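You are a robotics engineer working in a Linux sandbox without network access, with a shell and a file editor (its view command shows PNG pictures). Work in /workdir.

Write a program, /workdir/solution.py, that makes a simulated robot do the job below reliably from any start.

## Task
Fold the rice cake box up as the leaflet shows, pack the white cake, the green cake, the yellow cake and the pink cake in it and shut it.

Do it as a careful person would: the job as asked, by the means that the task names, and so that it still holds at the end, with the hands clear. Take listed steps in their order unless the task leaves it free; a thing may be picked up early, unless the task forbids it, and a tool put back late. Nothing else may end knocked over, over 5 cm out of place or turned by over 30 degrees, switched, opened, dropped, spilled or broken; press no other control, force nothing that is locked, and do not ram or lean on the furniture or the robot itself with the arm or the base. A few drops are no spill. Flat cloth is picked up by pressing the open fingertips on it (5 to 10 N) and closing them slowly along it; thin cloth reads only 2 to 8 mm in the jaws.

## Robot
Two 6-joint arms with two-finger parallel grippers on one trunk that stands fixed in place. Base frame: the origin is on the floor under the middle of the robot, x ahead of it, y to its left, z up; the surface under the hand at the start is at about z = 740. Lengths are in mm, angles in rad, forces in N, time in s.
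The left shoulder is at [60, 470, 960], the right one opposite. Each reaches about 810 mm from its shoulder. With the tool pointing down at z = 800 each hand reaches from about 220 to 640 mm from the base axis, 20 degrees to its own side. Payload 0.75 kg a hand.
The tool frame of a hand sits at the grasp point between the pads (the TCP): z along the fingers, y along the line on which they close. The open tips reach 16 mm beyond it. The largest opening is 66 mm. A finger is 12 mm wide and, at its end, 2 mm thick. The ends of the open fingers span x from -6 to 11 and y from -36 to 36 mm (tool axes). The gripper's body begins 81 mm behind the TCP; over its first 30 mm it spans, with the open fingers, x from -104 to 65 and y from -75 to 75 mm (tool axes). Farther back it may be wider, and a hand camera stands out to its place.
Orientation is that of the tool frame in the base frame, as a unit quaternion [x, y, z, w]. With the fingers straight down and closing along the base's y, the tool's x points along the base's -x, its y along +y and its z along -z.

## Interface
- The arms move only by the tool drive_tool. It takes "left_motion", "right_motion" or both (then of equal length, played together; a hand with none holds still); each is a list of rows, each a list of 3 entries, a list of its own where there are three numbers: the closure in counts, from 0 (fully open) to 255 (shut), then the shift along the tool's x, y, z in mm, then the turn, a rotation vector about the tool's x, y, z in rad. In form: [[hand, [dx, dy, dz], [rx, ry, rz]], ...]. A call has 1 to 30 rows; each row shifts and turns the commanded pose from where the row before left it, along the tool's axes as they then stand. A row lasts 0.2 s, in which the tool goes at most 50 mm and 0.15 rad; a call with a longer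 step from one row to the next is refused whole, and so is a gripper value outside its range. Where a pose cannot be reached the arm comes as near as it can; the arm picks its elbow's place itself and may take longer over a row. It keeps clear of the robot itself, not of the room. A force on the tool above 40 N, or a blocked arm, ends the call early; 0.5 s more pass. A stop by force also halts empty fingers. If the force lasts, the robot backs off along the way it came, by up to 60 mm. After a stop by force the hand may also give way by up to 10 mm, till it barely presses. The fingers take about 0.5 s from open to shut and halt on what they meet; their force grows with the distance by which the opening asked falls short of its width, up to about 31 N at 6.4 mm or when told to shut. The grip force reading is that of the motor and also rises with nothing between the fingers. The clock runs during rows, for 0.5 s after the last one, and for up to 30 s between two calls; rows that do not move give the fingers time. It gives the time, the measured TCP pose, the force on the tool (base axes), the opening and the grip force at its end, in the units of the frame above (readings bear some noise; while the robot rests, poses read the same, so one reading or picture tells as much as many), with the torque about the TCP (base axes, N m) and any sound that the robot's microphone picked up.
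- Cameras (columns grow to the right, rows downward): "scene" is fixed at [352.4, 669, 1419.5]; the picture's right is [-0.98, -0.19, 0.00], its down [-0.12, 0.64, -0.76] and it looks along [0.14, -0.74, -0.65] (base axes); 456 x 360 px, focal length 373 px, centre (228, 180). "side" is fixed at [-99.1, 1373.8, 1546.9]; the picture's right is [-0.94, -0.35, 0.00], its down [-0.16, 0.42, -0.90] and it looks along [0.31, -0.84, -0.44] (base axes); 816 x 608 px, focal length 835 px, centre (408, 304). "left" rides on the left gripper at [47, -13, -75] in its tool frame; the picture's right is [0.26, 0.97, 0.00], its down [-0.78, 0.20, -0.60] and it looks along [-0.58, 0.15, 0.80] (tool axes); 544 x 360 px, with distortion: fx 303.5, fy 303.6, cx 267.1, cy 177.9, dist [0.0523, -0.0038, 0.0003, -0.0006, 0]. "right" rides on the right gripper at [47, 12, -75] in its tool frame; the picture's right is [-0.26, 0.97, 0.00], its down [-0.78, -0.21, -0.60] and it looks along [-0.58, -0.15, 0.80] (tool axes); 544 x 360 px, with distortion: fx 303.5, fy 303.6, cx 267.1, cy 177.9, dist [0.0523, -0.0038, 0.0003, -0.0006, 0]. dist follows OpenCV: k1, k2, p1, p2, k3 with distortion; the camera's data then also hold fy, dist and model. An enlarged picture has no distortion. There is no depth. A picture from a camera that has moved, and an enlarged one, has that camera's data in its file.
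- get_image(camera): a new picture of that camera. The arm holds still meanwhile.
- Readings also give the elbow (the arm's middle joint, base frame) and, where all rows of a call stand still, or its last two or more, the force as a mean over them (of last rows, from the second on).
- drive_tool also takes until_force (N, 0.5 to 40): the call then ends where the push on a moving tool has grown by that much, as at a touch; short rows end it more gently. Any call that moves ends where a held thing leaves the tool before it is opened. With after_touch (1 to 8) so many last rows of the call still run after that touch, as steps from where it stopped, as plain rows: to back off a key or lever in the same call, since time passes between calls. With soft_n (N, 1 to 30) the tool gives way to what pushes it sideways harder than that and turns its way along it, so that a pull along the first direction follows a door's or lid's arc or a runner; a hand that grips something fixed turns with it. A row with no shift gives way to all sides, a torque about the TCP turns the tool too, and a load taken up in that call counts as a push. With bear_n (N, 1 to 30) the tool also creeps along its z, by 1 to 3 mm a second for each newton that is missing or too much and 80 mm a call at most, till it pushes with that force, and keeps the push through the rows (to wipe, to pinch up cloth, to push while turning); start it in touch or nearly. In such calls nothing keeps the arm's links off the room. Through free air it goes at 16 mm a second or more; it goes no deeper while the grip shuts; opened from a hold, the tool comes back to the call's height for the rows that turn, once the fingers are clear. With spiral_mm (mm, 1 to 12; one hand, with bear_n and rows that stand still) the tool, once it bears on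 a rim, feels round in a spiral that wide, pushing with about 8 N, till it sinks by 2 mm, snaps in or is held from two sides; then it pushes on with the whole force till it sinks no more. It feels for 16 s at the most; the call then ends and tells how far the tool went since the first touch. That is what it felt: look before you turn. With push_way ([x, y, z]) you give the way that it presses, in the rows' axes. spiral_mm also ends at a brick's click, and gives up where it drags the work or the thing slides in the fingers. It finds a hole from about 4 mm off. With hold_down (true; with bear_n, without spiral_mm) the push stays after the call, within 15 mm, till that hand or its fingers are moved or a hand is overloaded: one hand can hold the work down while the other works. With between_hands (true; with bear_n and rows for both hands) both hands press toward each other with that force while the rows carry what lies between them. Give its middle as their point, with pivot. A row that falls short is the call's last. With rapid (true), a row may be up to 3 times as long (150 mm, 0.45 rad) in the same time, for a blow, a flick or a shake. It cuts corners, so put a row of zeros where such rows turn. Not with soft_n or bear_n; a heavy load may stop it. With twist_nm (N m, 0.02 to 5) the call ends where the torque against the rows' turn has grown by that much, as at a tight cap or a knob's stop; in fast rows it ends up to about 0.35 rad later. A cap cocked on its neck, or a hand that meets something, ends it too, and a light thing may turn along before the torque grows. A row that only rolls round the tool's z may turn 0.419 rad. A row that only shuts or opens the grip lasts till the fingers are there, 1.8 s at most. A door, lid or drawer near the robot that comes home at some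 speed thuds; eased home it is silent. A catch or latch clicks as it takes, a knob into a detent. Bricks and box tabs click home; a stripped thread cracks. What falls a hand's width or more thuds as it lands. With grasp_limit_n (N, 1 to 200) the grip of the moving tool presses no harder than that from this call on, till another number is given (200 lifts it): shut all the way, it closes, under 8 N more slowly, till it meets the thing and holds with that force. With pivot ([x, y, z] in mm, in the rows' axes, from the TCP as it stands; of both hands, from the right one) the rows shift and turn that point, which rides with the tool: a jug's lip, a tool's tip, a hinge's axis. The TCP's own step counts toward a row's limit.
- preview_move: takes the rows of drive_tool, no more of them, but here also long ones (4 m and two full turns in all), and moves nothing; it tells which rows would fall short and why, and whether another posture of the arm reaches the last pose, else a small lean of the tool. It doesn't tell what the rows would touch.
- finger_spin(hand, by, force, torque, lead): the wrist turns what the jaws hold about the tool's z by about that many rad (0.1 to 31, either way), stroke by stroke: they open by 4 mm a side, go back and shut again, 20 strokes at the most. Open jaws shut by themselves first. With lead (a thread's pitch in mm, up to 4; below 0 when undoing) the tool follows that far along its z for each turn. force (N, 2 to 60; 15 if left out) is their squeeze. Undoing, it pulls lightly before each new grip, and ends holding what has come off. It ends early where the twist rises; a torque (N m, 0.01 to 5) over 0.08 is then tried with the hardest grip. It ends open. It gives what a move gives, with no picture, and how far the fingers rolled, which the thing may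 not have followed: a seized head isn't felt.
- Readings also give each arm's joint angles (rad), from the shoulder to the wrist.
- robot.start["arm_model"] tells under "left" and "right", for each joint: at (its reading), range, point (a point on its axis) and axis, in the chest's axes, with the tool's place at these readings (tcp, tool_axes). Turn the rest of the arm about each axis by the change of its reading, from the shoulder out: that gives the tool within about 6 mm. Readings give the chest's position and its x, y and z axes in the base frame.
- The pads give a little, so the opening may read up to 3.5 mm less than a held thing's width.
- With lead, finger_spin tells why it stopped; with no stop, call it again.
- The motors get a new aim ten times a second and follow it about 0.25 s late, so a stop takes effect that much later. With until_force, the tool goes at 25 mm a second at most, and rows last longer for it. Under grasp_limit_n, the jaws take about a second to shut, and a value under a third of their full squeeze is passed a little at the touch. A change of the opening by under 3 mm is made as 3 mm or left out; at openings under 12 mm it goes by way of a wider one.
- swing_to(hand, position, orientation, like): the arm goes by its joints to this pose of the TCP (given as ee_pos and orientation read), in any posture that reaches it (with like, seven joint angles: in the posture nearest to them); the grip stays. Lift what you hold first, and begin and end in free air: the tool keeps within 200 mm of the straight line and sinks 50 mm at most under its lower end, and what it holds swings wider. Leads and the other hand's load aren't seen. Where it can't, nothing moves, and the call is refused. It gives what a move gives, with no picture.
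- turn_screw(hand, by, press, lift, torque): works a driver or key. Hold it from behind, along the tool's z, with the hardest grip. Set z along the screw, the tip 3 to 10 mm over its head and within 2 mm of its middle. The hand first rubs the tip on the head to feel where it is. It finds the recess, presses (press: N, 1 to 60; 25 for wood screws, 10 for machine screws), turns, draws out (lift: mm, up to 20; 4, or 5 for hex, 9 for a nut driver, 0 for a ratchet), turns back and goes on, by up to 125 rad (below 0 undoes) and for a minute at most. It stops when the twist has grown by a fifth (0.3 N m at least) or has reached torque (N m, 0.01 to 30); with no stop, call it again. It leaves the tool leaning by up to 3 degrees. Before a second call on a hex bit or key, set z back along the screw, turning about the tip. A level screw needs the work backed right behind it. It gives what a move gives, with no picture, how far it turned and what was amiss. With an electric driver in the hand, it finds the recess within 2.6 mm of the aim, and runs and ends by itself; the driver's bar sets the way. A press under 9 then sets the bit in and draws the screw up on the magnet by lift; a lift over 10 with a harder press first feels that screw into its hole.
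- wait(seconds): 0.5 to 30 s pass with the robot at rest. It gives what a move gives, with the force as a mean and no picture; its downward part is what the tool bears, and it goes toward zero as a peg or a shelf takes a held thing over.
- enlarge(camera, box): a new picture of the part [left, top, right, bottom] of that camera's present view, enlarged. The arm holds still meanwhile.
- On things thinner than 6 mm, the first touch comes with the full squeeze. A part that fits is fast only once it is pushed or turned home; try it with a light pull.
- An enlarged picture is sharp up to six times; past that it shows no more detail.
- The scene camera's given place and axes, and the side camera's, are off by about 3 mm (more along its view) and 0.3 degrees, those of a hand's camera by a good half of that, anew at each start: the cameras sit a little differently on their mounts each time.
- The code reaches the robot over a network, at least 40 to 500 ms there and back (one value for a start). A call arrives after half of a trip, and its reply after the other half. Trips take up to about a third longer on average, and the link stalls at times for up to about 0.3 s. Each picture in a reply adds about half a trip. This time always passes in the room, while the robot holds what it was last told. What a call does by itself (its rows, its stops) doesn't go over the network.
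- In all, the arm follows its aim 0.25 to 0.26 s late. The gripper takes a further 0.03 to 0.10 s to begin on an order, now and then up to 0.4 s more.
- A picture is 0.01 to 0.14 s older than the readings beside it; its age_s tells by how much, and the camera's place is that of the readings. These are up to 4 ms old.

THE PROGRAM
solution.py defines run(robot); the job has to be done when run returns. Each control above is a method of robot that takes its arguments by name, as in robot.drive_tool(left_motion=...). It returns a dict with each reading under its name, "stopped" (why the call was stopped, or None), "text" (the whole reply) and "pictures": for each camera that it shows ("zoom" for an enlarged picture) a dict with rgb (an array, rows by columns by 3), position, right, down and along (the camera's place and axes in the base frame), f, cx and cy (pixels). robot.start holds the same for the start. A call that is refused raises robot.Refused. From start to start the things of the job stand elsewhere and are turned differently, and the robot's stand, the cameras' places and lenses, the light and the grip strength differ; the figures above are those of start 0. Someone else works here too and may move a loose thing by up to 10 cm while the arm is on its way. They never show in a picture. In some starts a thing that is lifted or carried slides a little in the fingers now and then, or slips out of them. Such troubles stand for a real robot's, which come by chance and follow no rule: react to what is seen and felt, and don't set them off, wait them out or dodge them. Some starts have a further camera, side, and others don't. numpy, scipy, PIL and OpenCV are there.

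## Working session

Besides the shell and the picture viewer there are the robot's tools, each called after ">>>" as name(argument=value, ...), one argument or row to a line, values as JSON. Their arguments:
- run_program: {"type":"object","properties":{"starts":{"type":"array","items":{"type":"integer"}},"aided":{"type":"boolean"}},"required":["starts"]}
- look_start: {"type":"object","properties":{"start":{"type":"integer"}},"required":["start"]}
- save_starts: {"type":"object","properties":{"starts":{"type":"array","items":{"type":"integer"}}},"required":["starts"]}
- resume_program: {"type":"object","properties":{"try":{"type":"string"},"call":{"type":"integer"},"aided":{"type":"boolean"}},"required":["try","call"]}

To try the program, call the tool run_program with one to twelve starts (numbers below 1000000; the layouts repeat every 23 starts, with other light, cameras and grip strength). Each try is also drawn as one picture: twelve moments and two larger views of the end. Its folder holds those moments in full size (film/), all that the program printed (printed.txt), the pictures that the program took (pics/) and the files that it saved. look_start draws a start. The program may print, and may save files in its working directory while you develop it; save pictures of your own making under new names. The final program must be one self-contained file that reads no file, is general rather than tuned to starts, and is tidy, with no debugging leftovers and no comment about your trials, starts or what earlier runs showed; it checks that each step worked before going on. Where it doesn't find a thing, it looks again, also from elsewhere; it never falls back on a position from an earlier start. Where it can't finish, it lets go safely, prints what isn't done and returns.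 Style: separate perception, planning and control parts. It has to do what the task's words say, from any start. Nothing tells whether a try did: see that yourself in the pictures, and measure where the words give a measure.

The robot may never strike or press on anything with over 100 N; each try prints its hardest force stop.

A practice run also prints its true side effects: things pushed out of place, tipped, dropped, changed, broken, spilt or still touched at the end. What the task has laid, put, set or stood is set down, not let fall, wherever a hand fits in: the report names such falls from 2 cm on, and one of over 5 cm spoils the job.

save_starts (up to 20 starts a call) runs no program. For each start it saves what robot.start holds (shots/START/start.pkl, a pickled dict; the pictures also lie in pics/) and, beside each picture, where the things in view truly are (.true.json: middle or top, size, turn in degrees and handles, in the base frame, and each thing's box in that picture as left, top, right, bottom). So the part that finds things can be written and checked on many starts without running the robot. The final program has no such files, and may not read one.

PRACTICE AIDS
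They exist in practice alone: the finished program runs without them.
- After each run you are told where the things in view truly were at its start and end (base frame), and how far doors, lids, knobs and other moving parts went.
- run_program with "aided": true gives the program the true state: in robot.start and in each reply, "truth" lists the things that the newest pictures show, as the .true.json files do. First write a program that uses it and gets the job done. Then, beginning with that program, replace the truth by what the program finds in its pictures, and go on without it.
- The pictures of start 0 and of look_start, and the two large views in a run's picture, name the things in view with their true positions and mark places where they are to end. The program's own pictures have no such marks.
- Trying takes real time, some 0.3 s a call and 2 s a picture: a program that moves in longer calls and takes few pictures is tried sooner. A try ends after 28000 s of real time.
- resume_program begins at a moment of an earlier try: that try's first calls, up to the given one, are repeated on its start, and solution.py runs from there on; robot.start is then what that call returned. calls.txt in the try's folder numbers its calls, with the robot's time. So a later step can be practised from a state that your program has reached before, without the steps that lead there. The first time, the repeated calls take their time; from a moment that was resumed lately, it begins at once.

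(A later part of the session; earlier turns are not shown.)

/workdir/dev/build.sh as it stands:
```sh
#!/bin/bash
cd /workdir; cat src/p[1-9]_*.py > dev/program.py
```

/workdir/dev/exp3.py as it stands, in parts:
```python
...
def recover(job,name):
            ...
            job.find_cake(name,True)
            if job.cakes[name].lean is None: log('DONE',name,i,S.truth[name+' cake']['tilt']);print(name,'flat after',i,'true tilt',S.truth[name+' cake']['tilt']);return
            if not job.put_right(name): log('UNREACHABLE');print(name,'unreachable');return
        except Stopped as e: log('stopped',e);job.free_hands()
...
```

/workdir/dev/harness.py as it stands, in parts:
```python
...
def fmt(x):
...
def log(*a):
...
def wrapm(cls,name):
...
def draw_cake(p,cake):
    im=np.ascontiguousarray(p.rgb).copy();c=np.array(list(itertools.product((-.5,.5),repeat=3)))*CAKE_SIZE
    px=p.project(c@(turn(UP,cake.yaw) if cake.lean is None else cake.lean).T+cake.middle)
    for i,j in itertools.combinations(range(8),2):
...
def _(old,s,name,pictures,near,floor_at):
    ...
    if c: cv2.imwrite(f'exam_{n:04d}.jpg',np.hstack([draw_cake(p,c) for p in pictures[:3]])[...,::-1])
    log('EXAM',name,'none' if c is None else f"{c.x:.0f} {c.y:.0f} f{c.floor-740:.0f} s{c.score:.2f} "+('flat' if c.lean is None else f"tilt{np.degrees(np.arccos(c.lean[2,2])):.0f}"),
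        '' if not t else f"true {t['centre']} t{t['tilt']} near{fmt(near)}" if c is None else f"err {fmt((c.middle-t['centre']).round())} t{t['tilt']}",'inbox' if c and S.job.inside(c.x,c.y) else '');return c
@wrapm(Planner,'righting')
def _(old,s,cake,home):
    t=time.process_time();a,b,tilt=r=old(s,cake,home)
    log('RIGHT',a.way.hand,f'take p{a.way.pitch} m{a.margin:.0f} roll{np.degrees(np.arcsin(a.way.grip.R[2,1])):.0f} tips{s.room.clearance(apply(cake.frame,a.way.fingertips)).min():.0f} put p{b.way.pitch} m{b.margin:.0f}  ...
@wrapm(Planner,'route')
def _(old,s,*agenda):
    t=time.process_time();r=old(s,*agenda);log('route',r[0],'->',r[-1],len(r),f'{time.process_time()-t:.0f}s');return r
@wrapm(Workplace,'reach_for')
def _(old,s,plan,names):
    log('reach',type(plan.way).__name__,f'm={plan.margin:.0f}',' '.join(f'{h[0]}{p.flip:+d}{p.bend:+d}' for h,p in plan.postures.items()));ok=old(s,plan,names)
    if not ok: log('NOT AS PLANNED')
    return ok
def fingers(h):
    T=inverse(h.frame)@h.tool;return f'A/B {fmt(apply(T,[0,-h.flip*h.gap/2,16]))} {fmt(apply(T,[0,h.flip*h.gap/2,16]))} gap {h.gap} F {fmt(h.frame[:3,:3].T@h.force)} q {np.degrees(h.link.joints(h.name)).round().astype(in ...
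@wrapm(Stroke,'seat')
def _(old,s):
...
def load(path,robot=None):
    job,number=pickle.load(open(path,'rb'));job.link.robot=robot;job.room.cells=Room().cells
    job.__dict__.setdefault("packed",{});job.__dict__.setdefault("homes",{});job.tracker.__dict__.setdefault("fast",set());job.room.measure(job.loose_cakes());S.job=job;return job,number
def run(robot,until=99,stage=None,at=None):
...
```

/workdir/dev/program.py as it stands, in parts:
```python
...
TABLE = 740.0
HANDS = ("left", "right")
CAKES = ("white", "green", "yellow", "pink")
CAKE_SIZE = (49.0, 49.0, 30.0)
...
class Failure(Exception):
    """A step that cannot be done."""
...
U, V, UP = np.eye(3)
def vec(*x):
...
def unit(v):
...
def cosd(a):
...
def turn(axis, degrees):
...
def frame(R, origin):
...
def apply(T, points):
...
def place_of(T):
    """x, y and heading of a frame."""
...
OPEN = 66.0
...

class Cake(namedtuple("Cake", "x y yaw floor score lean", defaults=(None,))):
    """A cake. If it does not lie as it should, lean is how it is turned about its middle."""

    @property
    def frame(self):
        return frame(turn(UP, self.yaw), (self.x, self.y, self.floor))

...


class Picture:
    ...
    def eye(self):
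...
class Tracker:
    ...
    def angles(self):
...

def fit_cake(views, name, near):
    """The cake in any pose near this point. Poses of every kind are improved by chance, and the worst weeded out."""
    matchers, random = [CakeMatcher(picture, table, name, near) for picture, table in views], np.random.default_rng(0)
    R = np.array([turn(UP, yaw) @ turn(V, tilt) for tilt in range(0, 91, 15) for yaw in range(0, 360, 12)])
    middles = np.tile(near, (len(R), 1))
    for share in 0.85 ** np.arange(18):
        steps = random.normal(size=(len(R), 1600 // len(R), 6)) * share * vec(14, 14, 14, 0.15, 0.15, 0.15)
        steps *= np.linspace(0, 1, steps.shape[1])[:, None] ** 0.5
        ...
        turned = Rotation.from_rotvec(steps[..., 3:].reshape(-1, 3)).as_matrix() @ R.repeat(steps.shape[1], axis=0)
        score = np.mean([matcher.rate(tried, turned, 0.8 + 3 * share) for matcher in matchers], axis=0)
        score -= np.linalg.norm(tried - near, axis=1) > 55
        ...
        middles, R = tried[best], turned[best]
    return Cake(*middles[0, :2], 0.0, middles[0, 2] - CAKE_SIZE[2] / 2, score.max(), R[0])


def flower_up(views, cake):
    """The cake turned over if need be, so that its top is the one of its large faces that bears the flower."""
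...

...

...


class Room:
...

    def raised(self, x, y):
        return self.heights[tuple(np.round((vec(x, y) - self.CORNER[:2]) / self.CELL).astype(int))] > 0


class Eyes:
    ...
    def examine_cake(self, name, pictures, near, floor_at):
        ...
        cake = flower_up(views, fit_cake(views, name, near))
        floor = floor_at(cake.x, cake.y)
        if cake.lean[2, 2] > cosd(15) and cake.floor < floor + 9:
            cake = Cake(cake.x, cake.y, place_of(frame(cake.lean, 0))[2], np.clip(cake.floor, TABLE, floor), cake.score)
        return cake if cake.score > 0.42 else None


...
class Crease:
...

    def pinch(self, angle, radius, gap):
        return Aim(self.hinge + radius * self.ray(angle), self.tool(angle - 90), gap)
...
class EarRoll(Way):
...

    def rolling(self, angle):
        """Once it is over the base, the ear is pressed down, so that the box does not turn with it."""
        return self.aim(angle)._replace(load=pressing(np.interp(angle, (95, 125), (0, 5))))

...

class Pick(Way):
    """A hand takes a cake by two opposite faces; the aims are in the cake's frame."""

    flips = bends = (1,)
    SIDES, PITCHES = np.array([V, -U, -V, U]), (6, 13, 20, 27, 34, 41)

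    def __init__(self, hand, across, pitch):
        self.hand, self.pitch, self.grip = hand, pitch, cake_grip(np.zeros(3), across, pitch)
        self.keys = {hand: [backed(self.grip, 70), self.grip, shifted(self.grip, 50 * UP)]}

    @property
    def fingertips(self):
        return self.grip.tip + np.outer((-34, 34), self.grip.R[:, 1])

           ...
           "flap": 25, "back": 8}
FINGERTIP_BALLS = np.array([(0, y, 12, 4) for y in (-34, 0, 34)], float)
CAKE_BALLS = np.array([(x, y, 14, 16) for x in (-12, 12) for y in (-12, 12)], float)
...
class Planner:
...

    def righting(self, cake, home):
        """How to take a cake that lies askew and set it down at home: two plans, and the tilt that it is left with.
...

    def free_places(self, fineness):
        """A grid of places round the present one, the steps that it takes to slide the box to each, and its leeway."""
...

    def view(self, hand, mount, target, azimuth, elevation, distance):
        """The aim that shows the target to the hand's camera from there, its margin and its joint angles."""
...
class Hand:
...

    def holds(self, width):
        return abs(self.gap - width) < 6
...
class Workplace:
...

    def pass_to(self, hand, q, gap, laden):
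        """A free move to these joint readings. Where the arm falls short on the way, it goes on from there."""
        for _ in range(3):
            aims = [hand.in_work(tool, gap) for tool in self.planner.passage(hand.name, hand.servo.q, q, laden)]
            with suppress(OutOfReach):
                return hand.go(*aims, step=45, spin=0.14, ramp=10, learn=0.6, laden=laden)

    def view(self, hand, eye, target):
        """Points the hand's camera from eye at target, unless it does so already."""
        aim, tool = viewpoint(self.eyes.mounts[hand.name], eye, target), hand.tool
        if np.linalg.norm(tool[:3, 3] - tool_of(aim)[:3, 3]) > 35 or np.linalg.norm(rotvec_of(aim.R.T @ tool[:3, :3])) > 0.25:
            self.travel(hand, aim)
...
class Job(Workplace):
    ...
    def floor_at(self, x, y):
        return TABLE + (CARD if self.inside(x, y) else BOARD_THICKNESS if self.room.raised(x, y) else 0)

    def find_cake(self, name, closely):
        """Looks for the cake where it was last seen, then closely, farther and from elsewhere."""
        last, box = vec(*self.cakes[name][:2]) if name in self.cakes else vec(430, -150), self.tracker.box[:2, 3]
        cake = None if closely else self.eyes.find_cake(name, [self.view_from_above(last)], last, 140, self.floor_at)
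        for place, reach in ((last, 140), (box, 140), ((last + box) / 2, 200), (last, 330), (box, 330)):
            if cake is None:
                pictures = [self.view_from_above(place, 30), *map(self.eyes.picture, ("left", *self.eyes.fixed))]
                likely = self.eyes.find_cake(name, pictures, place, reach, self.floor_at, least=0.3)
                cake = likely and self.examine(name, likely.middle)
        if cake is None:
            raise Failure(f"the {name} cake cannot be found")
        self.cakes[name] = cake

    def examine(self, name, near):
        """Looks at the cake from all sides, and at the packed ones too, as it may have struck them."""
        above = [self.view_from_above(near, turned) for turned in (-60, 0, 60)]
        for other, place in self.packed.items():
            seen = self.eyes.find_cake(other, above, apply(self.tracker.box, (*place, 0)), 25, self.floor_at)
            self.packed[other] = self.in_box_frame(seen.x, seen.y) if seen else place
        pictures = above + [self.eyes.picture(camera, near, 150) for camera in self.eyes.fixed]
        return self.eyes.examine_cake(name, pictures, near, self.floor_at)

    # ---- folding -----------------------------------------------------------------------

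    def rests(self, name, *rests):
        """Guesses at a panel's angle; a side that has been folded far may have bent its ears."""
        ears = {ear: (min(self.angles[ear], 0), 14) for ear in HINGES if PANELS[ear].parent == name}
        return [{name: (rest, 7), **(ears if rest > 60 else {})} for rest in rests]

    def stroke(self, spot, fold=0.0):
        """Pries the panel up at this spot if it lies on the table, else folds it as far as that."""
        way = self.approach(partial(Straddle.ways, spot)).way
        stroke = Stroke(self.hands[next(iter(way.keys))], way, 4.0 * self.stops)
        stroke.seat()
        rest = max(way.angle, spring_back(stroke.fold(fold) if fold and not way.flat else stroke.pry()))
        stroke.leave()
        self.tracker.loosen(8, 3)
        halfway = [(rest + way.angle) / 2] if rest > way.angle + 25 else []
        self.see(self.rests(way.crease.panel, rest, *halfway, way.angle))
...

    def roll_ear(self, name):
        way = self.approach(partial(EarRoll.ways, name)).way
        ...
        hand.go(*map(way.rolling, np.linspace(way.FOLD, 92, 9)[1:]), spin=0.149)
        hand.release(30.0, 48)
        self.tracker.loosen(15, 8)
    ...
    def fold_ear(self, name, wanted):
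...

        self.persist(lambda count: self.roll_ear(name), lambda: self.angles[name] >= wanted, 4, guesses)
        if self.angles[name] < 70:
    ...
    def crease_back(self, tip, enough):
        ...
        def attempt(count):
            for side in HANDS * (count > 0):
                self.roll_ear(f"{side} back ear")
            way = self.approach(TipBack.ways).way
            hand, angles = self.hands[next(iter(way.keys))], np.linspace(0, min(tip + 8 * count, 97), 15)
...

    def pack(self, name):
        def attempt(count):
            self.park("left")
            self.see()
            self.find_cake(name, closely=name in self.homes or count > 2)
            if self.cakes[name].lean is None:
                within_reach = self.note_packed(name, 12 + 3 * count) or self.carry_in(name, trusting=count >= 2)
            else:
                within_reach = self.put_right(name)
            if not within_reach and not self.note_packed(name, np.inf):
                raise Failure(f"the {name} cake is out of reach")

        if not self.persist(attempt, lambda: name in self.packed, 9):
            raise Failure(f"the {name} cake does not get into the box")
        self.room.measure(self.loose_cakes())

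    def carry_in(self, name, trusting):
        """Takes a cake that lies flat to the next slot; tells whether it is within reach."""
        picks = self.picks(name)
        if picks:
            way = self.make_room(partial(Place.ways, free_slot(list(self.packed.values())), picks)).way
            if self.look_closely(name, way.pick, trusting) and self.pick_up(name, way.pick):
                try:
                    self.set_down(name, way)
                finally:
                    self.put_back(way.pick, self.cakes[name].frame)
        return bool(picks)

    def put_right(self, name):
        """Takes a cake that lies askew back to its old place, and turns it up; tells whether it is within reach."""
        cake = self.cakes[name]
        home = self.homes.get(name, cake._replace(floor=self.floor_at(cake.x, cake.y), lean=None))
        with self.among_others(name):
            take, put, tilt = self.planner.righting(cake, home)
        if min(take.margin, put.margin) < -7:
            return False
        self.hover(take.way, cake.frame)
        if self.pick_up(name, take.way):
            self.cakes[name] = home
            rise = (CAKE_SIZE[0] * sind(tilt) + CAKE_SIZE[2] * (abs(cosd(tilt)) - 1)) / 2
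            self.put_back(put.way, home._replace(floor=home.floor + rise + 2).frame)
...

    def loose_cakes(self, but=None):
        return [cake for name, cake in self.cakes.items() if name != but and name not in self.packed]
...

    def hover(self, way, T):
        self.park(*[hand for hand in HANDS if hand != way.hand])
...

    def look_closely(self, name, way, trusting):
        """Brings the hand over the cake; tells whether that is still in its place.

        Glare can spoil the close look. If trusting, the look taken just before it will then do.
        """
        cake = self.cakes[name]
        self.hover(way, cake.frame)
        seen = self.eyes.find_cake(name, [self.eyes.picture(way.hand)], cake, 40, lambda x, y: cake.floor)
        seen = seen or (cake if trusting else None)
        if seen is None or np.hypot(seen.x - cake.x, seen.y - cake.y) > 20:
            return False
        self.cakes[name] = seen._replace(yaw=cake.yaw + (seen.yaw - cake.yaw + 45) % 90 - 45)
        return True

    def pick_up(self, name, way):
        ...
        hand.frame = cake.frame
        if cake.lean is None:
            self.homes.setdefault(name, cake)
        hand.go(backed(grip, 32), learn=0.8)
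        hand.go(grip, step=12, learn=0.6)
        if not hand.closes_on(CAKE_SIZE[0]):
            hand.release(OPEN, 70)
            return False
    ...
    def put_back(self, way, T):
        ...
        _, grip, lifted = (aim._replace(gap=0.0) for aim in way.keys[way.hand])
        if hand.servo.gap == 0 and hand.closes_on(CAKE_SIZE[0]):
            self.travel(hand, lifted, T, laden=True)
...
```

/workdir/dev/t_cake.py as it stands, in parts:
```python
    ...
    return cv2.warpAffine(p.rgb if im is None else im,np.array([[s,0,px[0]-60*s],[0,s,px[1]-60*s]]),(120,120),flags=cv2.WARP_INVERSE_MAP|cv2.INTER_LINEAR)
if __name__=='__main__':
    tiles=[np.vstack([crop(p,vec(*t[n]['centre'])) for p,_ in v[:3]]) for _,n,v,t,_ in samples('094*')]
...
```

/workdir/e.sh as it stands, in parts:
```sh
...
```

View /tmp/m.png

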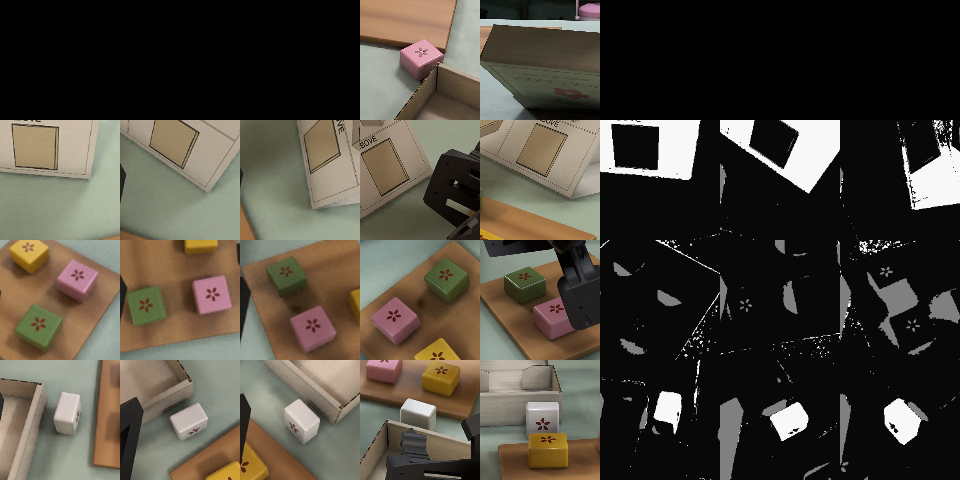

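```bash
cd /workdir/dev; awk '$1>=1045 && $1<=1068' ../runs/096_start128/log.txt | grep -E ">>|STOP" | cut -c1-230 | head -3; cat > t_terms.py <<'E'
from t_cake import *
def one(f):
    views,truth,frames,name,near=pickle.load(open(f,'rb'));t=truth[name];c=vec(*t['centre'])
    steep=[v for v in views if v[0].name in HANDS];n=search_cake(steep,name,near,TABLE+20,90,3.0,(0,30,60)).middle
    k=flower_up(views,fit_cake(views,name,n));pts=(cake_faces()[0]*.8)@k.lean.T+k.middle
    own=[sample(cake_evidence(p,tb,name)>0,p.project(pts)[None]).mean() for p,tb in steep]
    each=[CakeMatcher(p,tb,name,n).rate(k.middle[None],k.lean[None],1.)[0] for p,tb in views]
    return f[18:-4].replace('start','').replace('/exam_',':'),name,np.linalg.norm(k.middle-c),k.score,np.array(own),np.array(each),k.middle-c
if __name__=='__main__':
    import multiprocessing as mp
    r=mp.Pool(2).map(one,sorted(glob.glob('/workdir/runs/09[56]*/exam_*.pkl')));pickle.dump(r,open('/tmp/terms.pkl','wb'))
E
python3 t_terms.py; python3 - <<'E'
import pickle,numpy as np
r=pickle.load(open('/tmp/terms.pkl','rb'))
f=lambda x:f"{x[0]} {x[1]} e{x[2]:.0f} s{x[3]:.2f} own{x[4].round(1)} {x[5].round(1)}"
print('true');[print(f(x),x[6].round()) for x in sorted([x for x in r if x[2]<25],key=lambda x:x[3])[5:14]]
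print('own low');[print(f(x)) for x in sorted([x for x in r if x[2]<25],key=lambda x:np.median(x[4]))[:4]]
print('false');[print(f(x)) for x in sorted([x for x in r if x[2]>=25],key=lambda x:-x[3])[:5]]
E
```

```text
1050   >> right hand out of reach, approached as far as the arm can: row 20 (row 20: the arm would meet the robot's body; short by 14.0 mm and 0.105 rad)
1051   >> right hand out of reach, approached as far as the arm can: row 1 (row 1: the arm would meet the robot's body; short by 4.0 mm and 0.017 rad)
1052   >> right hand out of reach, approached as far as the arm can: row 1 (row 1: the arm would meet the robot's body; short by 6.0 mm and 0.035 rad)
true
133:0915 white e13 s0.38 own[0.7 0.9 0.9] [ 0.6  0.7  0.3 -0.1  0.4] [  4. -12.   5.]
133:0932 white e18 s0.39 own[0.8 0.9 0.9] [0.5 0.5 0.4 0.2 0.4] [  4. -10.  14.]
133:0948 white e14 s0.39 own[0.7 1.  0.9] [ 0.6  0.7  0.3 -0.   0.4] [  5. -13.   5.]
133:0860 white e14 s0.39 own[0.7 1.  0.9] [ 0.6  0.7  0.3 -0.   0.4] [  5. -13.   5.]
131:0885 green e5 s0.44 own[0.9 0.9 0.9] [ 1.   0.9  0.8 -0.3 -0.2] [ 4. -3.  1.]
134:0903 green e2 s0.48 own[0.7 0.9 0.9] [ 0.5  0.8  0.8 -0.2  0.5] [ 1. -1.  1.]
101:0108 white e4 s0.50 own[0.6 1.  1. ] [0.6 0.6 0.5 0.7 0.1] [-2. -2. -3.]
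135:1013 yellow e2 s0.51 own[0.9 1.  1. ] [ 1.   0.8  1.  -0.3  0.2] [-1.  1.  1.]
134:0740 white e1 s0.52 own[0.8 0.9 0.8] [0.8 0.8 0.7 0.2 0.1] [ 1. -1.  1.]
own low
131:0970 yellow e3 s0.91 own[0.4 0.3 0.9] [0.8 0.7 1.1 1.  1.1]
131:0940 yellow e4 s0.69 own[0.7 0.4 0.7] [0.6 0.7 0.9 0.4 0.9]
96:0120 white e1 s0.57 own[0.7 0.5 0.9] [0.6 0.2 0.7 0.5 0.8]
102:0377 white e3 s0.59 own[0.6 0.7 1. ] [0.7 0.6 0.7 0.5 0.4]
false
129:0681 white e369 s0.52 own[0. 0. 0.] [0.5 0.6 0.5 0.6 0.4]
127:0784 white e440 s0.46 own[1. 1. 1.] [0.5 0.5 0.5 0.2 0.5]
127:0806 white e442 s0.44 own[1. 1. 1.] [0.5 0.5 0.3 0.4 0.5]
102:0177 white e337 s0.34 own[1. 1. 1.] [ 0.5  0.4  0.4  0.5 -0.1]
102:0282 white e305 s0.33 own[1. 1. 1.] [0.4 0.4 0.4 0.4 0. ]
```

```bash
cd /workdir/dev; python3 - <<'E'
from t_cake import *
views,truth,frames,name,near=pickle.load(open('/workdir/runs/096_start133/exam_0828.pkl','rb'));c=vec(*truth[name]['centre'])
rows=[]
for vs in (views,views[:3]):
    k=flower_up(vs,fit_cake(vs,name,c));print((k.middle-c).round(),k.score,k.lean[:,2].round(2))
    rows.append(np.hstack([crop(p,c,draw_cake(p,k),50) for p,_ in views]))
cv2.imwrite('/tmp/m.png',np.vstack(rows)[...,::-1])
E
awk '/===== 18/,0' ../runs/096_start133/log.txt | grep -E "look|cake white|LOST" | cut -c1-90 | sed -n 1,9p
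```

```text
[ 4. -8. 11.] 0.37924015385958454 [-0.23 -0.94 -0.23]
[  5. -13.   8.] 0.5716786092686309 [0.27 0.96 0.  ]
771 look lr 288/392 [332 220 77] err[4.0 1.0 -0.0] T=82(78)
775 cake white 1 140 319 -125 y-12 f12 s0.88 err 6 -13 0 y0 t0
781 cake white 1 40 319 -112 y-12 f12 s0.74 err 6 0 0 y0 t0
792 look lr 286/348 [333 220 77] err[5.0 -0.0 -0.0] T=82(78)
795 look lr 304/398 [333 220 77] err[5.0 -0.0 -0.0] T=82(78)
800 cake white 4 140 404 -90 y30 f12 s0.34 err 50 -175 2 y-38 t90
816 cake white 4 140 361 71 y84 f0 s0.48 err 7 -14 -10 y16 t90
833 cake white 4 200 362 73 y-3 f0 s0.53 err 8 -12 -10 y19 t90
849 cake white 4 330 352 61 y78 f0 s0.68 err -2 -24 -10 y10 t90
```

View /tmp/m.png

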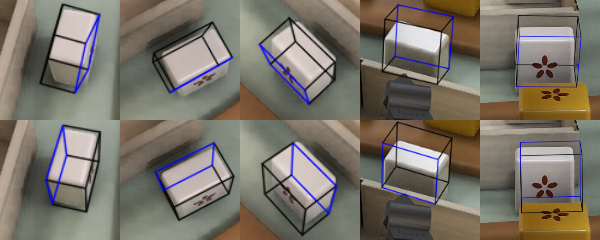

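```bash
cd /workdir; ./e.sh <<'E'
# ---- perception
between(p2,"class Cake(namedtuple(","    @property\n    def frame(self):",'''class Cake(namedtuple("Cake", "x y yaw floor score askew lean", defaults=(False, np.eye(3)))):
    """A cake. Its frame is level; where the cake lies askew, lean is how it is turned in that frame."""

''')
between(p2,"def fit_cake(views, name, near):","    R = np.array([turn(UP, yaw)",'''def fit_cake(views, name, near):
    """The cake in any pose near this point. Poses of every kind are improved by chance, and the worst weeded out.

    A view in which the cake is hidden has no say.
    """
    matchers, random = [CakeMatcher(picture, table, name, near) for picture, table in views], np.random.default_rng(0)
''')
sub(p2,"score = np.mean([matcher.rate(tried, turned, 0.8 + 3 * share) for matcher in matchers], axis=0)",
       "score = np.mean([np.maximum(matcher.rate(tried, turned, 0.8 + 3 * share), 0.15) for matcher in matchers], axis=0)")
sub(p2,"score.max(), R[0])","score.max(), True, R[0])")
sub(p2,'''def flower_up(views, cake):''','''def colour_share(views, name, cake):
    """How much of what the views show of the cake has its colour."""
    points = 0.8 * CakeMatcher.FACES[0] @ cake.lean.T + cake.middle
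    return np.mean([sample(cake_evidence(picture, table, name) > 0, picture.project(points)[None])
                    for picture, table in views])


def flower_up(views, cake):''')
between(p2,"        floor = floor_at(cake.x, cake.y)\n        if cake.lean","\n\n\n# =====" if False else "        return cake if cake.score > 0.42 else None",'''        if cake.score < 0.38 or colour_share(steep, name, cake) < 0.3:
            return None
        floor = floor_at(cake.x, cake.y)
        if cake.lean[2, 2] < cosd(15) or cake.floor > floor + 9:
            return cake
        return Cake(cake.x, cake.y, place_of(frame(cake.lean, 0))[2], np.clip(cake.floor, TABLE, floor), cake.score)

    def sight_cake(self, name, hand, cake):
        """The cake, shifted across the fingers to where the camera of the hand over it shows it; or None."""
        (picture, table), = self.views([self.picture(hand)])
        across = self.tracker.tool(hand, picture.q)[:3, :2]
        middles = cake.middle + np.mgrid[-21:22:1.5, -21:22:1.5].reshape(2, -1).T @ across.T
        R = np.tile(turn(UP, cake.yaw) @ cake.lean, (len(middles), 1, 1))
        scores = CakeMatcher(picture, table, name, cake.middle).rate(middles, R, 1.5)
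        x, y, z = middles[scores.argmax()]
        return cake._replace(x=x, y=y, floor=z - CAKE_SIZE[2] / 2) if scores.max() > 0.3 else None
''')
sub(p2,"        return cake if cake.score > 0.42 else None\n","") if "> 0.42 else None\n" in open(p2).read() else sub(p2,"        return cake if cake.score > 0.42 else None","")
sub(p2,'''    def raised(self, x, y):
        return self.heights[tuple(np.round((vec(x, y) - self.CORNER[:2]) / self.CELL).astype(int))] > 0''','''    def height(self, x, y):
        cell = np.clip(np.round((vec(x, y) - self.CORNER[:2]) / self.CELL), 0, vec(*self.heights.shape) - 1)
        return self.heights[tuple(cell.astype(int))]''')
sub(p5,"self.room.raised(x, y)","self.room.height(x, y) > 0")
# ---- planning
between(p3,"class Pick(Way):","    @property\n    def fingertips",'''class Pick(Way):
    """A hand takes a cake by two opposite faces, which are width apart; the aims are in the cake's frame."""

    flips = bends = (1,)
    SIDES, PITCHES = np.array([V, -U, -V, U]), (6, 13, 20, 27, 34, 41)

    def __init__(self, hand, across, pitch, width=CAKE_SIZE[0]):
        self.hand, self.pitch, self.width = hand, pitch, width
        self.grip = cake_grip(np.zeros(3), across, pitch)._replace(gap=min(OPEN, width + 20))
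        self.keys = {hand: [backed(self.grip, 70), self.grip, shifted(self.grip, 50 * UP)]}

''')
sub(p3,"np.outer((-34, 34), self.grip.R[:, 1])","np.outer((-0.5, 0.5), self.grip.gap * self.grip.R[:, 1])")
between(p3,"    def righting(self, cake, home):","    def free_places(",'''    def righting(self, hand, cake, home):
        """The best way for this hand to take the cake as it lies and to set it down at home, turned up.

        Tilted by 40 degrees or less, it settles upright. Else it goes onto its side for now, its top towards the arm.
        """
        pitches, outward = range(-48, 49, 12), unit(home.middle - self.tracker.arms[hand].shoulder) @ home.frame[:3, :3]
        takes = [self.choose([Pick(hand, side * across, pitch, width)], cake.frame)
                 for across, width in zip(cake.lean.T, CAKE_SIZE) if abs(across[2]) < 0.6
                 for side in (1, -1) for pitch in pitches]
        puts = [self.choose([Pick(hand, turn(UP, yaw) @ V, pitch)], home.frame)
                for yaw in range(0, 360, 20) for pitch in pitches]
        options = []
        for take in takes:
            tips = self.room.clearance(apply(cake.frame, take.way.fingertips)).min()
            leans = np.array([put.way.grip.R for put in puts]) @ take.way.grip.R.T @ cake.lean
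            tilt, rise = np.degrees(np.arccos(leans[:, 2, 2].clip(-1, 1))), (np.abs(leans[:, 2]) - UP) @ CAKE_SIZE / 2
            effort = np.interp(tilt, (0, 40, 60, 100, 125), (0, 6, 25, 25, 45)) + np.maximum(rise - 14, 0)
            effort += 8 * (tilt > 45) * (leans[:, :, 2] @ outward + 1) + 20 * abs(take.way.grip.R[2, 1])
            for put, more, height in zip(puts, effort, rise):
                spare = [min(margin, self.ENOUGH) for margin in (take.margin, put.margin, tips)]
                merit = 3 * sum(spare) + 3 * min(*spare, 0) - more - (abs(take.way.pitch) + abs(put.way.pitch)) / 20
                options.append(Righting(merit, min(spare), take.way, put.way, home._replace(floor=home.floor + height + 2)))
        return max(options, key=lambda option: option.merit)

''')
sub(p3,"FINGERTIP_BALLS = ",'Righting = namedtuple("Righting", "merit margin take put release")\nFINGERTIP_BALLS = ')
sub(p3,'''    def rolling(self, angle):
        """Once it is over the base, the ear is pressed down, so that the box does not turn with it."""
        return self.aim(angle)._replace(load=pressing(np.interp(angle, (95, 125), (0, 5))))''','''    def rolling(self, angle, press):
        """Once it is over the base, the ear is pressed down, so that the box does not turn with it."""
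        return self.aim(angle)._replace(load=pressing(np.interp(angle, (95, 125), (0, press))))''')
# ---- control
between(p4,"    def holds(self, width):","    def pinch(self",'''    def holds(self, *widths):
        return any(abs(self.gap - width) < 6 for width in widths)

    def closes_on(self, *widths):
        """Shuts the fingers gently; tells whether something of one of these widths is between them."""
        self.grip(0.0, 8, grasp_limit_n=3)
        return self.holds(*widths)

''')
# ---- job
between(p5,"    def pass_to(self, hand, q, gap, laden):","    def view(self, hand",'''    def pass_to(self, hand, q, gap, laden):
        """A free move to these joint readings. An arm that falls short goes on from there, or from farther out."""
        for count in range(5):
            with suppress(OutOfReach):
                if count > 2:
                    outward = unit((hand.tool[:3, 3] - hand.arm.shoulder) * vec(1, 1, 0))
                    hand.go(shifted(hand.aim, (70 * outward + 40 * UP) @ hand.frame[:3, :3]), laden=laden)
                aims = [hand.in_work(tool, gap) for tool in self.planner.passage(hand.name, hand.servo.q, q, laden)]
                return hand.go(*aims, step=45, spin=0.14, ramp=10, learn=0.6, laden=laden)

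''')
between(p5,"    def find_cake(self, name, closely):","    # ---- folding",'''    def find_cake(self, name, closely):
        """Looks for the cake where it was last seen, then closely and all over."""
        last = vec(*self.cakes[name][:2]) if name in self.cakes else vec(430, -150)
        cake = None if closely else self.eyes.find_cake(name, [self.view_from_above(last)], last, 140, self.floor_at)
        if cake is None:
            cake = next(filter(None, (self.examine(name, near) for near in self.likely_places(name, last))), None)
        if cake is None:
            raise Failure(f"the {name} cake cannot be found")
        self.cakes[name] = cake

    def likely_places(self, name, last):
        """Where the cake may be, the likeliest place first. If it has fallen, that was on its way to the box."""
        box, tried = self.tracker.box[:2, 3], []
        for turned in (30, -30):
            pictures = [self.view_from_above(place, turned) for place in (last, box)]
            pictures += map(self.eyes.picture, ("left", *self.eyes.fixed))
            finds = [self.eyes.find_cake(name, pictures, last + share * (box - last), reach, self.floor_at, least=0.3)
                     for share, reach in ((0, 110), (0.5, 110), (1, 110), (0.5, 420))]
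            for cake in sorted(filter(None, finds), key=lambda cake: -cake.score):
                new = all(np.linalg.norm(cake.middle - place) > 40 for place in tried)
                if new and self.room.height(cake.x, cake.y) < 70:
                    tried.append(cake.middle)
                    yield cake.middle

    def examine(self, name, near):
        """Looks at the cake from all sides, and at the packed ones too, as it may have struck them."""
        above = []
        for turned in (-60, 0, 60):
            above.append(self.view_from_above(near, turned))
            self.tracker.loosen(2, 1)
            self.eyes.track(above[-1:] + self.eyes.pictures(["scene"]))
        for other, place in self.packed.items():
            seen = self.eyes.find_cake(other, above, apply(self.tracker.box, (*place, 0)), 25, self.floor_at)
            self.packed[other] = self.in_box_frame(seen.x, seen.y) if seen else place
        pictures = above + [self.eyes.picture(camera, near, 150) for camera in self.eyes.fixed]
        return self.eyes.examine_cake(name, pictures, near, self.floor_at)

''')
between(p5,"    def roll_ear(self, name):","        hand.release(30.0, 48)",'''    def roll_ear(self, name, count):
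        """The box may turn along with the ear. So each further roll presses harder, and brings it less far back."""
        way = self.approach(partial(EarRoll.ways, name)).way
        hand, press, back = self.hands[next(iter(way.keys))], 5 + min(count, 3), 92 + min(7 * count, 18)
        hand.pinch([way.aim(way.angle, 36.0, 28), way.aim(way.angle, 36.0)])
        hand.go(*[way.rolling(angle, press) for angle in np.linspace(way.angle, way.FOLD, 22)[1:]], spin=0.149, hold=1)
        hand.go(*[way.rolling(angle, press) for angle in np.linspace(way.FOLD, back, 9)[1:]], spin=0.149)
''')
sub(p5,"self.persist(lambda count: self.roll_ear(name), lambda","self.persist(partial(self.roll_ear, name), lambda")
sub(p5,'''            for side in HANDS * (count > 0):
                self.roll_ear(f"{side} back ear")
''','''            for ear in ("left back ear", "right back ear"):
                if count > 0 or self.angles[ear] < 80:
                    self.roll_ear(ear, 3)
''')
between(p5,"    def pack(self, name):","    def loose_cakes(",'''    def pack(self, name):
        def attempt(count):
            self.park("left")
            self.see()
            self.find_cake(name, closely=name in self.homes or count > 2)
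            cake = self.cakes[name]
            if cake.askew or self.inside(cake.x, cake.y):
                within_reach = (not cake.askew and self.note_packed(name, 12 + 2 * count)) or self.put_right(name, count)
            else:
                within_reach = self.carry_in(name, count) or self.put_right(name, count)
            if not within_reach and not self.note_packed(name, np.inf):
                raise Failure(f"the {name} cake is out of reach")

        if not self.persist(attempt, lambda: name in self.packed, 9):
            raise Failure(f"the {name} cake does not get into the box")
        self.room.measure(self.loose_cakes())

    def carry_in(self, name, count):
        """Takes a cake that lies flat to the next slot; tells whether it is within reach."""
        picks = self.picks(name)
        if picks:
            way = self.make_room(partial(Place.ways, free_slot(list(self.packed.values())), picks)).way
            if self.look_closely(name, way.pick, trusting=count >= 2) and self.pick_up(name, way.pick):
                try:
                    self.set_down(name, way)
                finally:
                    self.put_back(way.pick, self.cakes[name].frame)
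        return bool(picks)

    def put_right(self, name, count):
        """Takes a cake that has fallen back to the board, and turns it up; tells whether it is within reach."""
        cake = self.cakes[name]
        homes = [*self.homes.values()] or [Cake(cake.x, cake.y, 0, self.floor_at(cake.x, cake.y), 1)]
        with self.among_others(name):
            way = max((self.planner.righting(hand, cake, home) for hand in HANDS for home in homes),
                      key=lambda option: option.merit)
        if way.margin < -12:
            return False
        if self.look_closely(name, way.take, trusting=count >= 4) and self.pick_up(name, way.take):
            self.cakes[name] = way.release
            self.put_back(way.put, way.release.frame)
        return True

''')
between(p5,"    def hover(self, way, T):","        seen = seen or (cake if trusting",'''    def look_closely(self, name, way, trusting):
        """Brings the hand over the cake; tells whether that is still in its place.

        Glare can spoil the close look. If trusting, the look taken just before it will then do.
        """
        cake = self.cakes[name]
        self.park(*[hand for hand in HANDS if hand != way.hand])
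        self.travel(self.hands[way.hand], way.keys[way.hand][0], cake.frame)
        if cake.askew or self.inside(cake.x, cake.y):
            seen = self.eyes.sight_cake(name, way.hand, cake)
        else:
            seen = self.eyes.find_cake(name, [self.eyes.picture(way.hand)], cake, 40, lambda x, y: cake.floor)
''')
sub(p5,"        if cake.lean is None:\n            self.homes","        if not cake.askew:\n            self.homes")
sub(p5,"        if not hand.closes_on(CAKE_SIZE[0]):\n            hand.release(OPEN, 70)","        if not hand.closes_on(way.width):\n            hand.release(grip.gap, 70)")
sub(p5,"hand.servo.gap == 0 and hand.closes_on(CAKE_SIZE[0])","hand.servo.gap == 0 and hand.closes_on(*CAKE_SIZE)")
E
python3 - <<'E'
p='/workdir/dev/harness.py';s=open(p).read()
s=s.replace("(turn(UP,cake.yaw) if cake.lean is None else cake.lean)","(turn(UP,cake.yaw)@cake.lean)").replace("'flat' if c.lean is None","'flat' if not c.askew")
a=s.index("@wrapm(Planner,'righting')");b=s.index("@wrapm(Planner,'route')")
s=s[:a]+"""@wrapm(Planner,'righting')
def _(old,s,hand,cake,home):
    r=old(s,hand,cake,home);S.rights=getattr(S,'rights',[])+[(r,np.degrees(np.arccos(np.clip((r.put.grip.R@r.take.grip.R.T@cake.lean)[2,2],-1,1))))];return r
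def log_right():
    if getattr(S,'rights',None):
        r,t=max(S.rights,key=lambda x:x[0].merit);S.rights=[];log('RIGHT',r.take.hand[0],f'w{r.take.width:.0f} p{r.take.pitch}>{r.put.pitch} m{r.margin:.0f} tilt{t:.0f}')
@wrapm(Job,'put_right')
def _(old,s,*a):
    try: return old(s,*a)
    finally: log_right()
@wrapm(Eyes,'sight_cake')
def _(old,s,name,hand,cake):
    log_right();c=old(s,name,hand,cake);t=S.truth.get(name+' cake')
    log('SIGHT','none' if c is None else fmt((c.middle-cake.middle).round())+(' err'+fmt((c.middle-t['centre']).round()) if t else ''));return c
"""+s[b:]
s=s.replace('job.__dict__.setdefault("homes",{});','job.__dict__.setdefault("homes",{});job.homes={n:Cake(*c[:5]) for n,c in job.homes.items()};job.cakes={n:Cake(*c[:5]) for n,c in job.cakes.items()};')
open(p,'w').write(s)
E
cd dev; sed -i 's/job.cakes\[name\].lean is None/not job.cakes[name].askew/; s/job.put_right(name)/job.put_right(name,0)/' exp3.py; cat > t_right.py <<'E'
from t_cake import *
import re
for s,name in (('129','pink'),('130','white'),('134','yellow'),('135','yellow'),('136','green')):
    d=f'/workdir/runs/096_start{s}';job,_=load(glob.glob(d+f'/stage{18+CAKES.index(name)}_*')[0])
    n=int([l.split()[0] for l in open(d+'/log.txt') if f'EXAM {name}' in l and 'inbox' in l][0]);views,truth,frames,_,near=pickle.load(open(d+f'/exam_{n:04d}.pkl','rb'))
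    job.tracker.assume_place(place_of(frames[0]),1,1);cake=flower_up(views,fit_cake(views,name,vec(*truth[name]['centre'])));homes=[*job.homes.values(),job.cakes[name]]
    t=time.process_time()
    with job.among_others(name):
        for h in HANDS:
            for home in homes: job.planner.righting(h,cake,home)
    r,tilt=max(S.rights,key=lambda x:x[0].merit);S.rights=[]
    print(s,job.in_box_frame(cake.x,cake.y).round(),(frames[0,:3,:3].T@cake.lean[:,2]).round(1),r.take.hand,r.take.width,r.take.pitch,r.put.pitch,round(r.margin),round(tilt),f'{time.process_time()-t:.1f}s')
E
python3 t_right.py; cat > t_exam.py <<'E'
from t_cake import *
class E(Eyes):
    def __init__(s,v): s.v=v
    def views(s,p): return s.v
import importlib.util
spec=importlib.util.spec_from_file_location('raw','/workdir/dev/program.py');raw=importlib.util.module_from_spec(spec);spec.loader.exec_module(raw)
def one(f):
    views,truth,frames,name,near=pickle.load(open(f,'rb'));t=truth[name];c=vec(*t['centre'])
    k=raw.Eyes.examine_cake(E(views),name,None,near,lambda x,y:0);far=np.linalg.norm((near-c)[:2]);tag=f"{f.split('/')[-2][9:]}:{f[-8:-4]} {name[0]} far{far:.0f}"
    if k is None: return tag+' none',far<110 and '128' not in f,0
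    tilt=np.degrees(np.arccos(k.lean[2,2]));err=np.linalg.norm(k.middle-c)
    return tag+f" e{err:.0f} t{tilt:.0f}/{t['tilt']} s{k.score:.2f}",err>9 or abs(tilt-t['tilt'])>13,k.score
if __name__=='__main__':
    import multiprocessing as mp
    r=mp.Pool(2).map(one,sorted(glob.glob(f'/workdir/runs/{sys.argv[1]}/exam_*.pkl')))
    print(len(r),'bad:','; '.join(x[0] for x in r if x[1]));print(np.sort([x[2] for x in r if not x[1] and x[2]]).round(2)[:8])
E
python3 t_exam.py '09[56]*'
```

```text
edited
129 [-39. -47.] [ 1.  -0.2  0. ] right 30.0 12 0 -12 90 0.9s
130 [-35. -45.] [ 1. -0.  0.] left 49.0 24 -48 -9 17 0.3s
134 [-45.  43.] [-0.1  1.   0. ] right 30.0 24 12 -9 90 0.7s
135 [ 24. -52.] [-0.  1.  0.] left 49.0 48 -36 3 3 0.7s
136 [-32. -37.] [-0.2  1.   0. ] right 30.0 12 12 -3 90 0.5s
149 bad: 101:0080 w far6 e10 t178/180 s0.68; 102:0177 w far301 e315 t144/90 s0.39; 102:0221 w far283 e298 t143/90 s0.39; 102:0238 w far282 e297 t143/90 s0.39; 102:0282 w far284 e299 t145/90 s0.39; 102:0299 w far284 e299 t144/90 s0.39; 102:0343 w far282 e297 t143/90 s0.39; 102:0360 w far281 e296 t144/90 s0.39; 102:0404 w far281 e297 t143/90 s0.39; 102:0421 w far282 e297 t143/90 s0.39; 127:0784 w far402 e463 t126/0 s0.47; 127:0806 w far441 e444 t128/0 s0.46
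[0.44 0.45 0.45 0.45 0.45 0.45 0.46 0.46]
```

```bash
cd /workdir; cat solution.py; grep -n "0.38" src/*.py; wc -l src/*.py; cat e.sh; cat stub.sh
```

```text
import sys; sys.path.insert(0,'/workdir/dev')
import exp3
def run(robot): exp3.faults(robot)
src/p2_perception.py:606:        if cake.score < 0.38 or colour_share(steep, name, cake) < 0.3:
   324 src/p1_model.py
   621 src/p2_perception.py
   677 src/p3_planning.py
   301 src/p4_control.py
   673 src/p5_job.py
  2596 total
#!/bin/bash
# edits from stdin
cd /workdir/dev; (echo "from ed import *"; cat) | PYTHONPATH=. python3 - && ./build.sh && python3 -m py_compile program.py && echo edited
#!/bin/bash
# usage: stub.sh "until=5, stage='...'"
cd /workdir; dev/build.sh
cat > solution.py <<EOT
import sys; sys.path.insert(0,'/workdir/dev')
import harness
def run(robot): harness.run(robot, $1)
EOT
```

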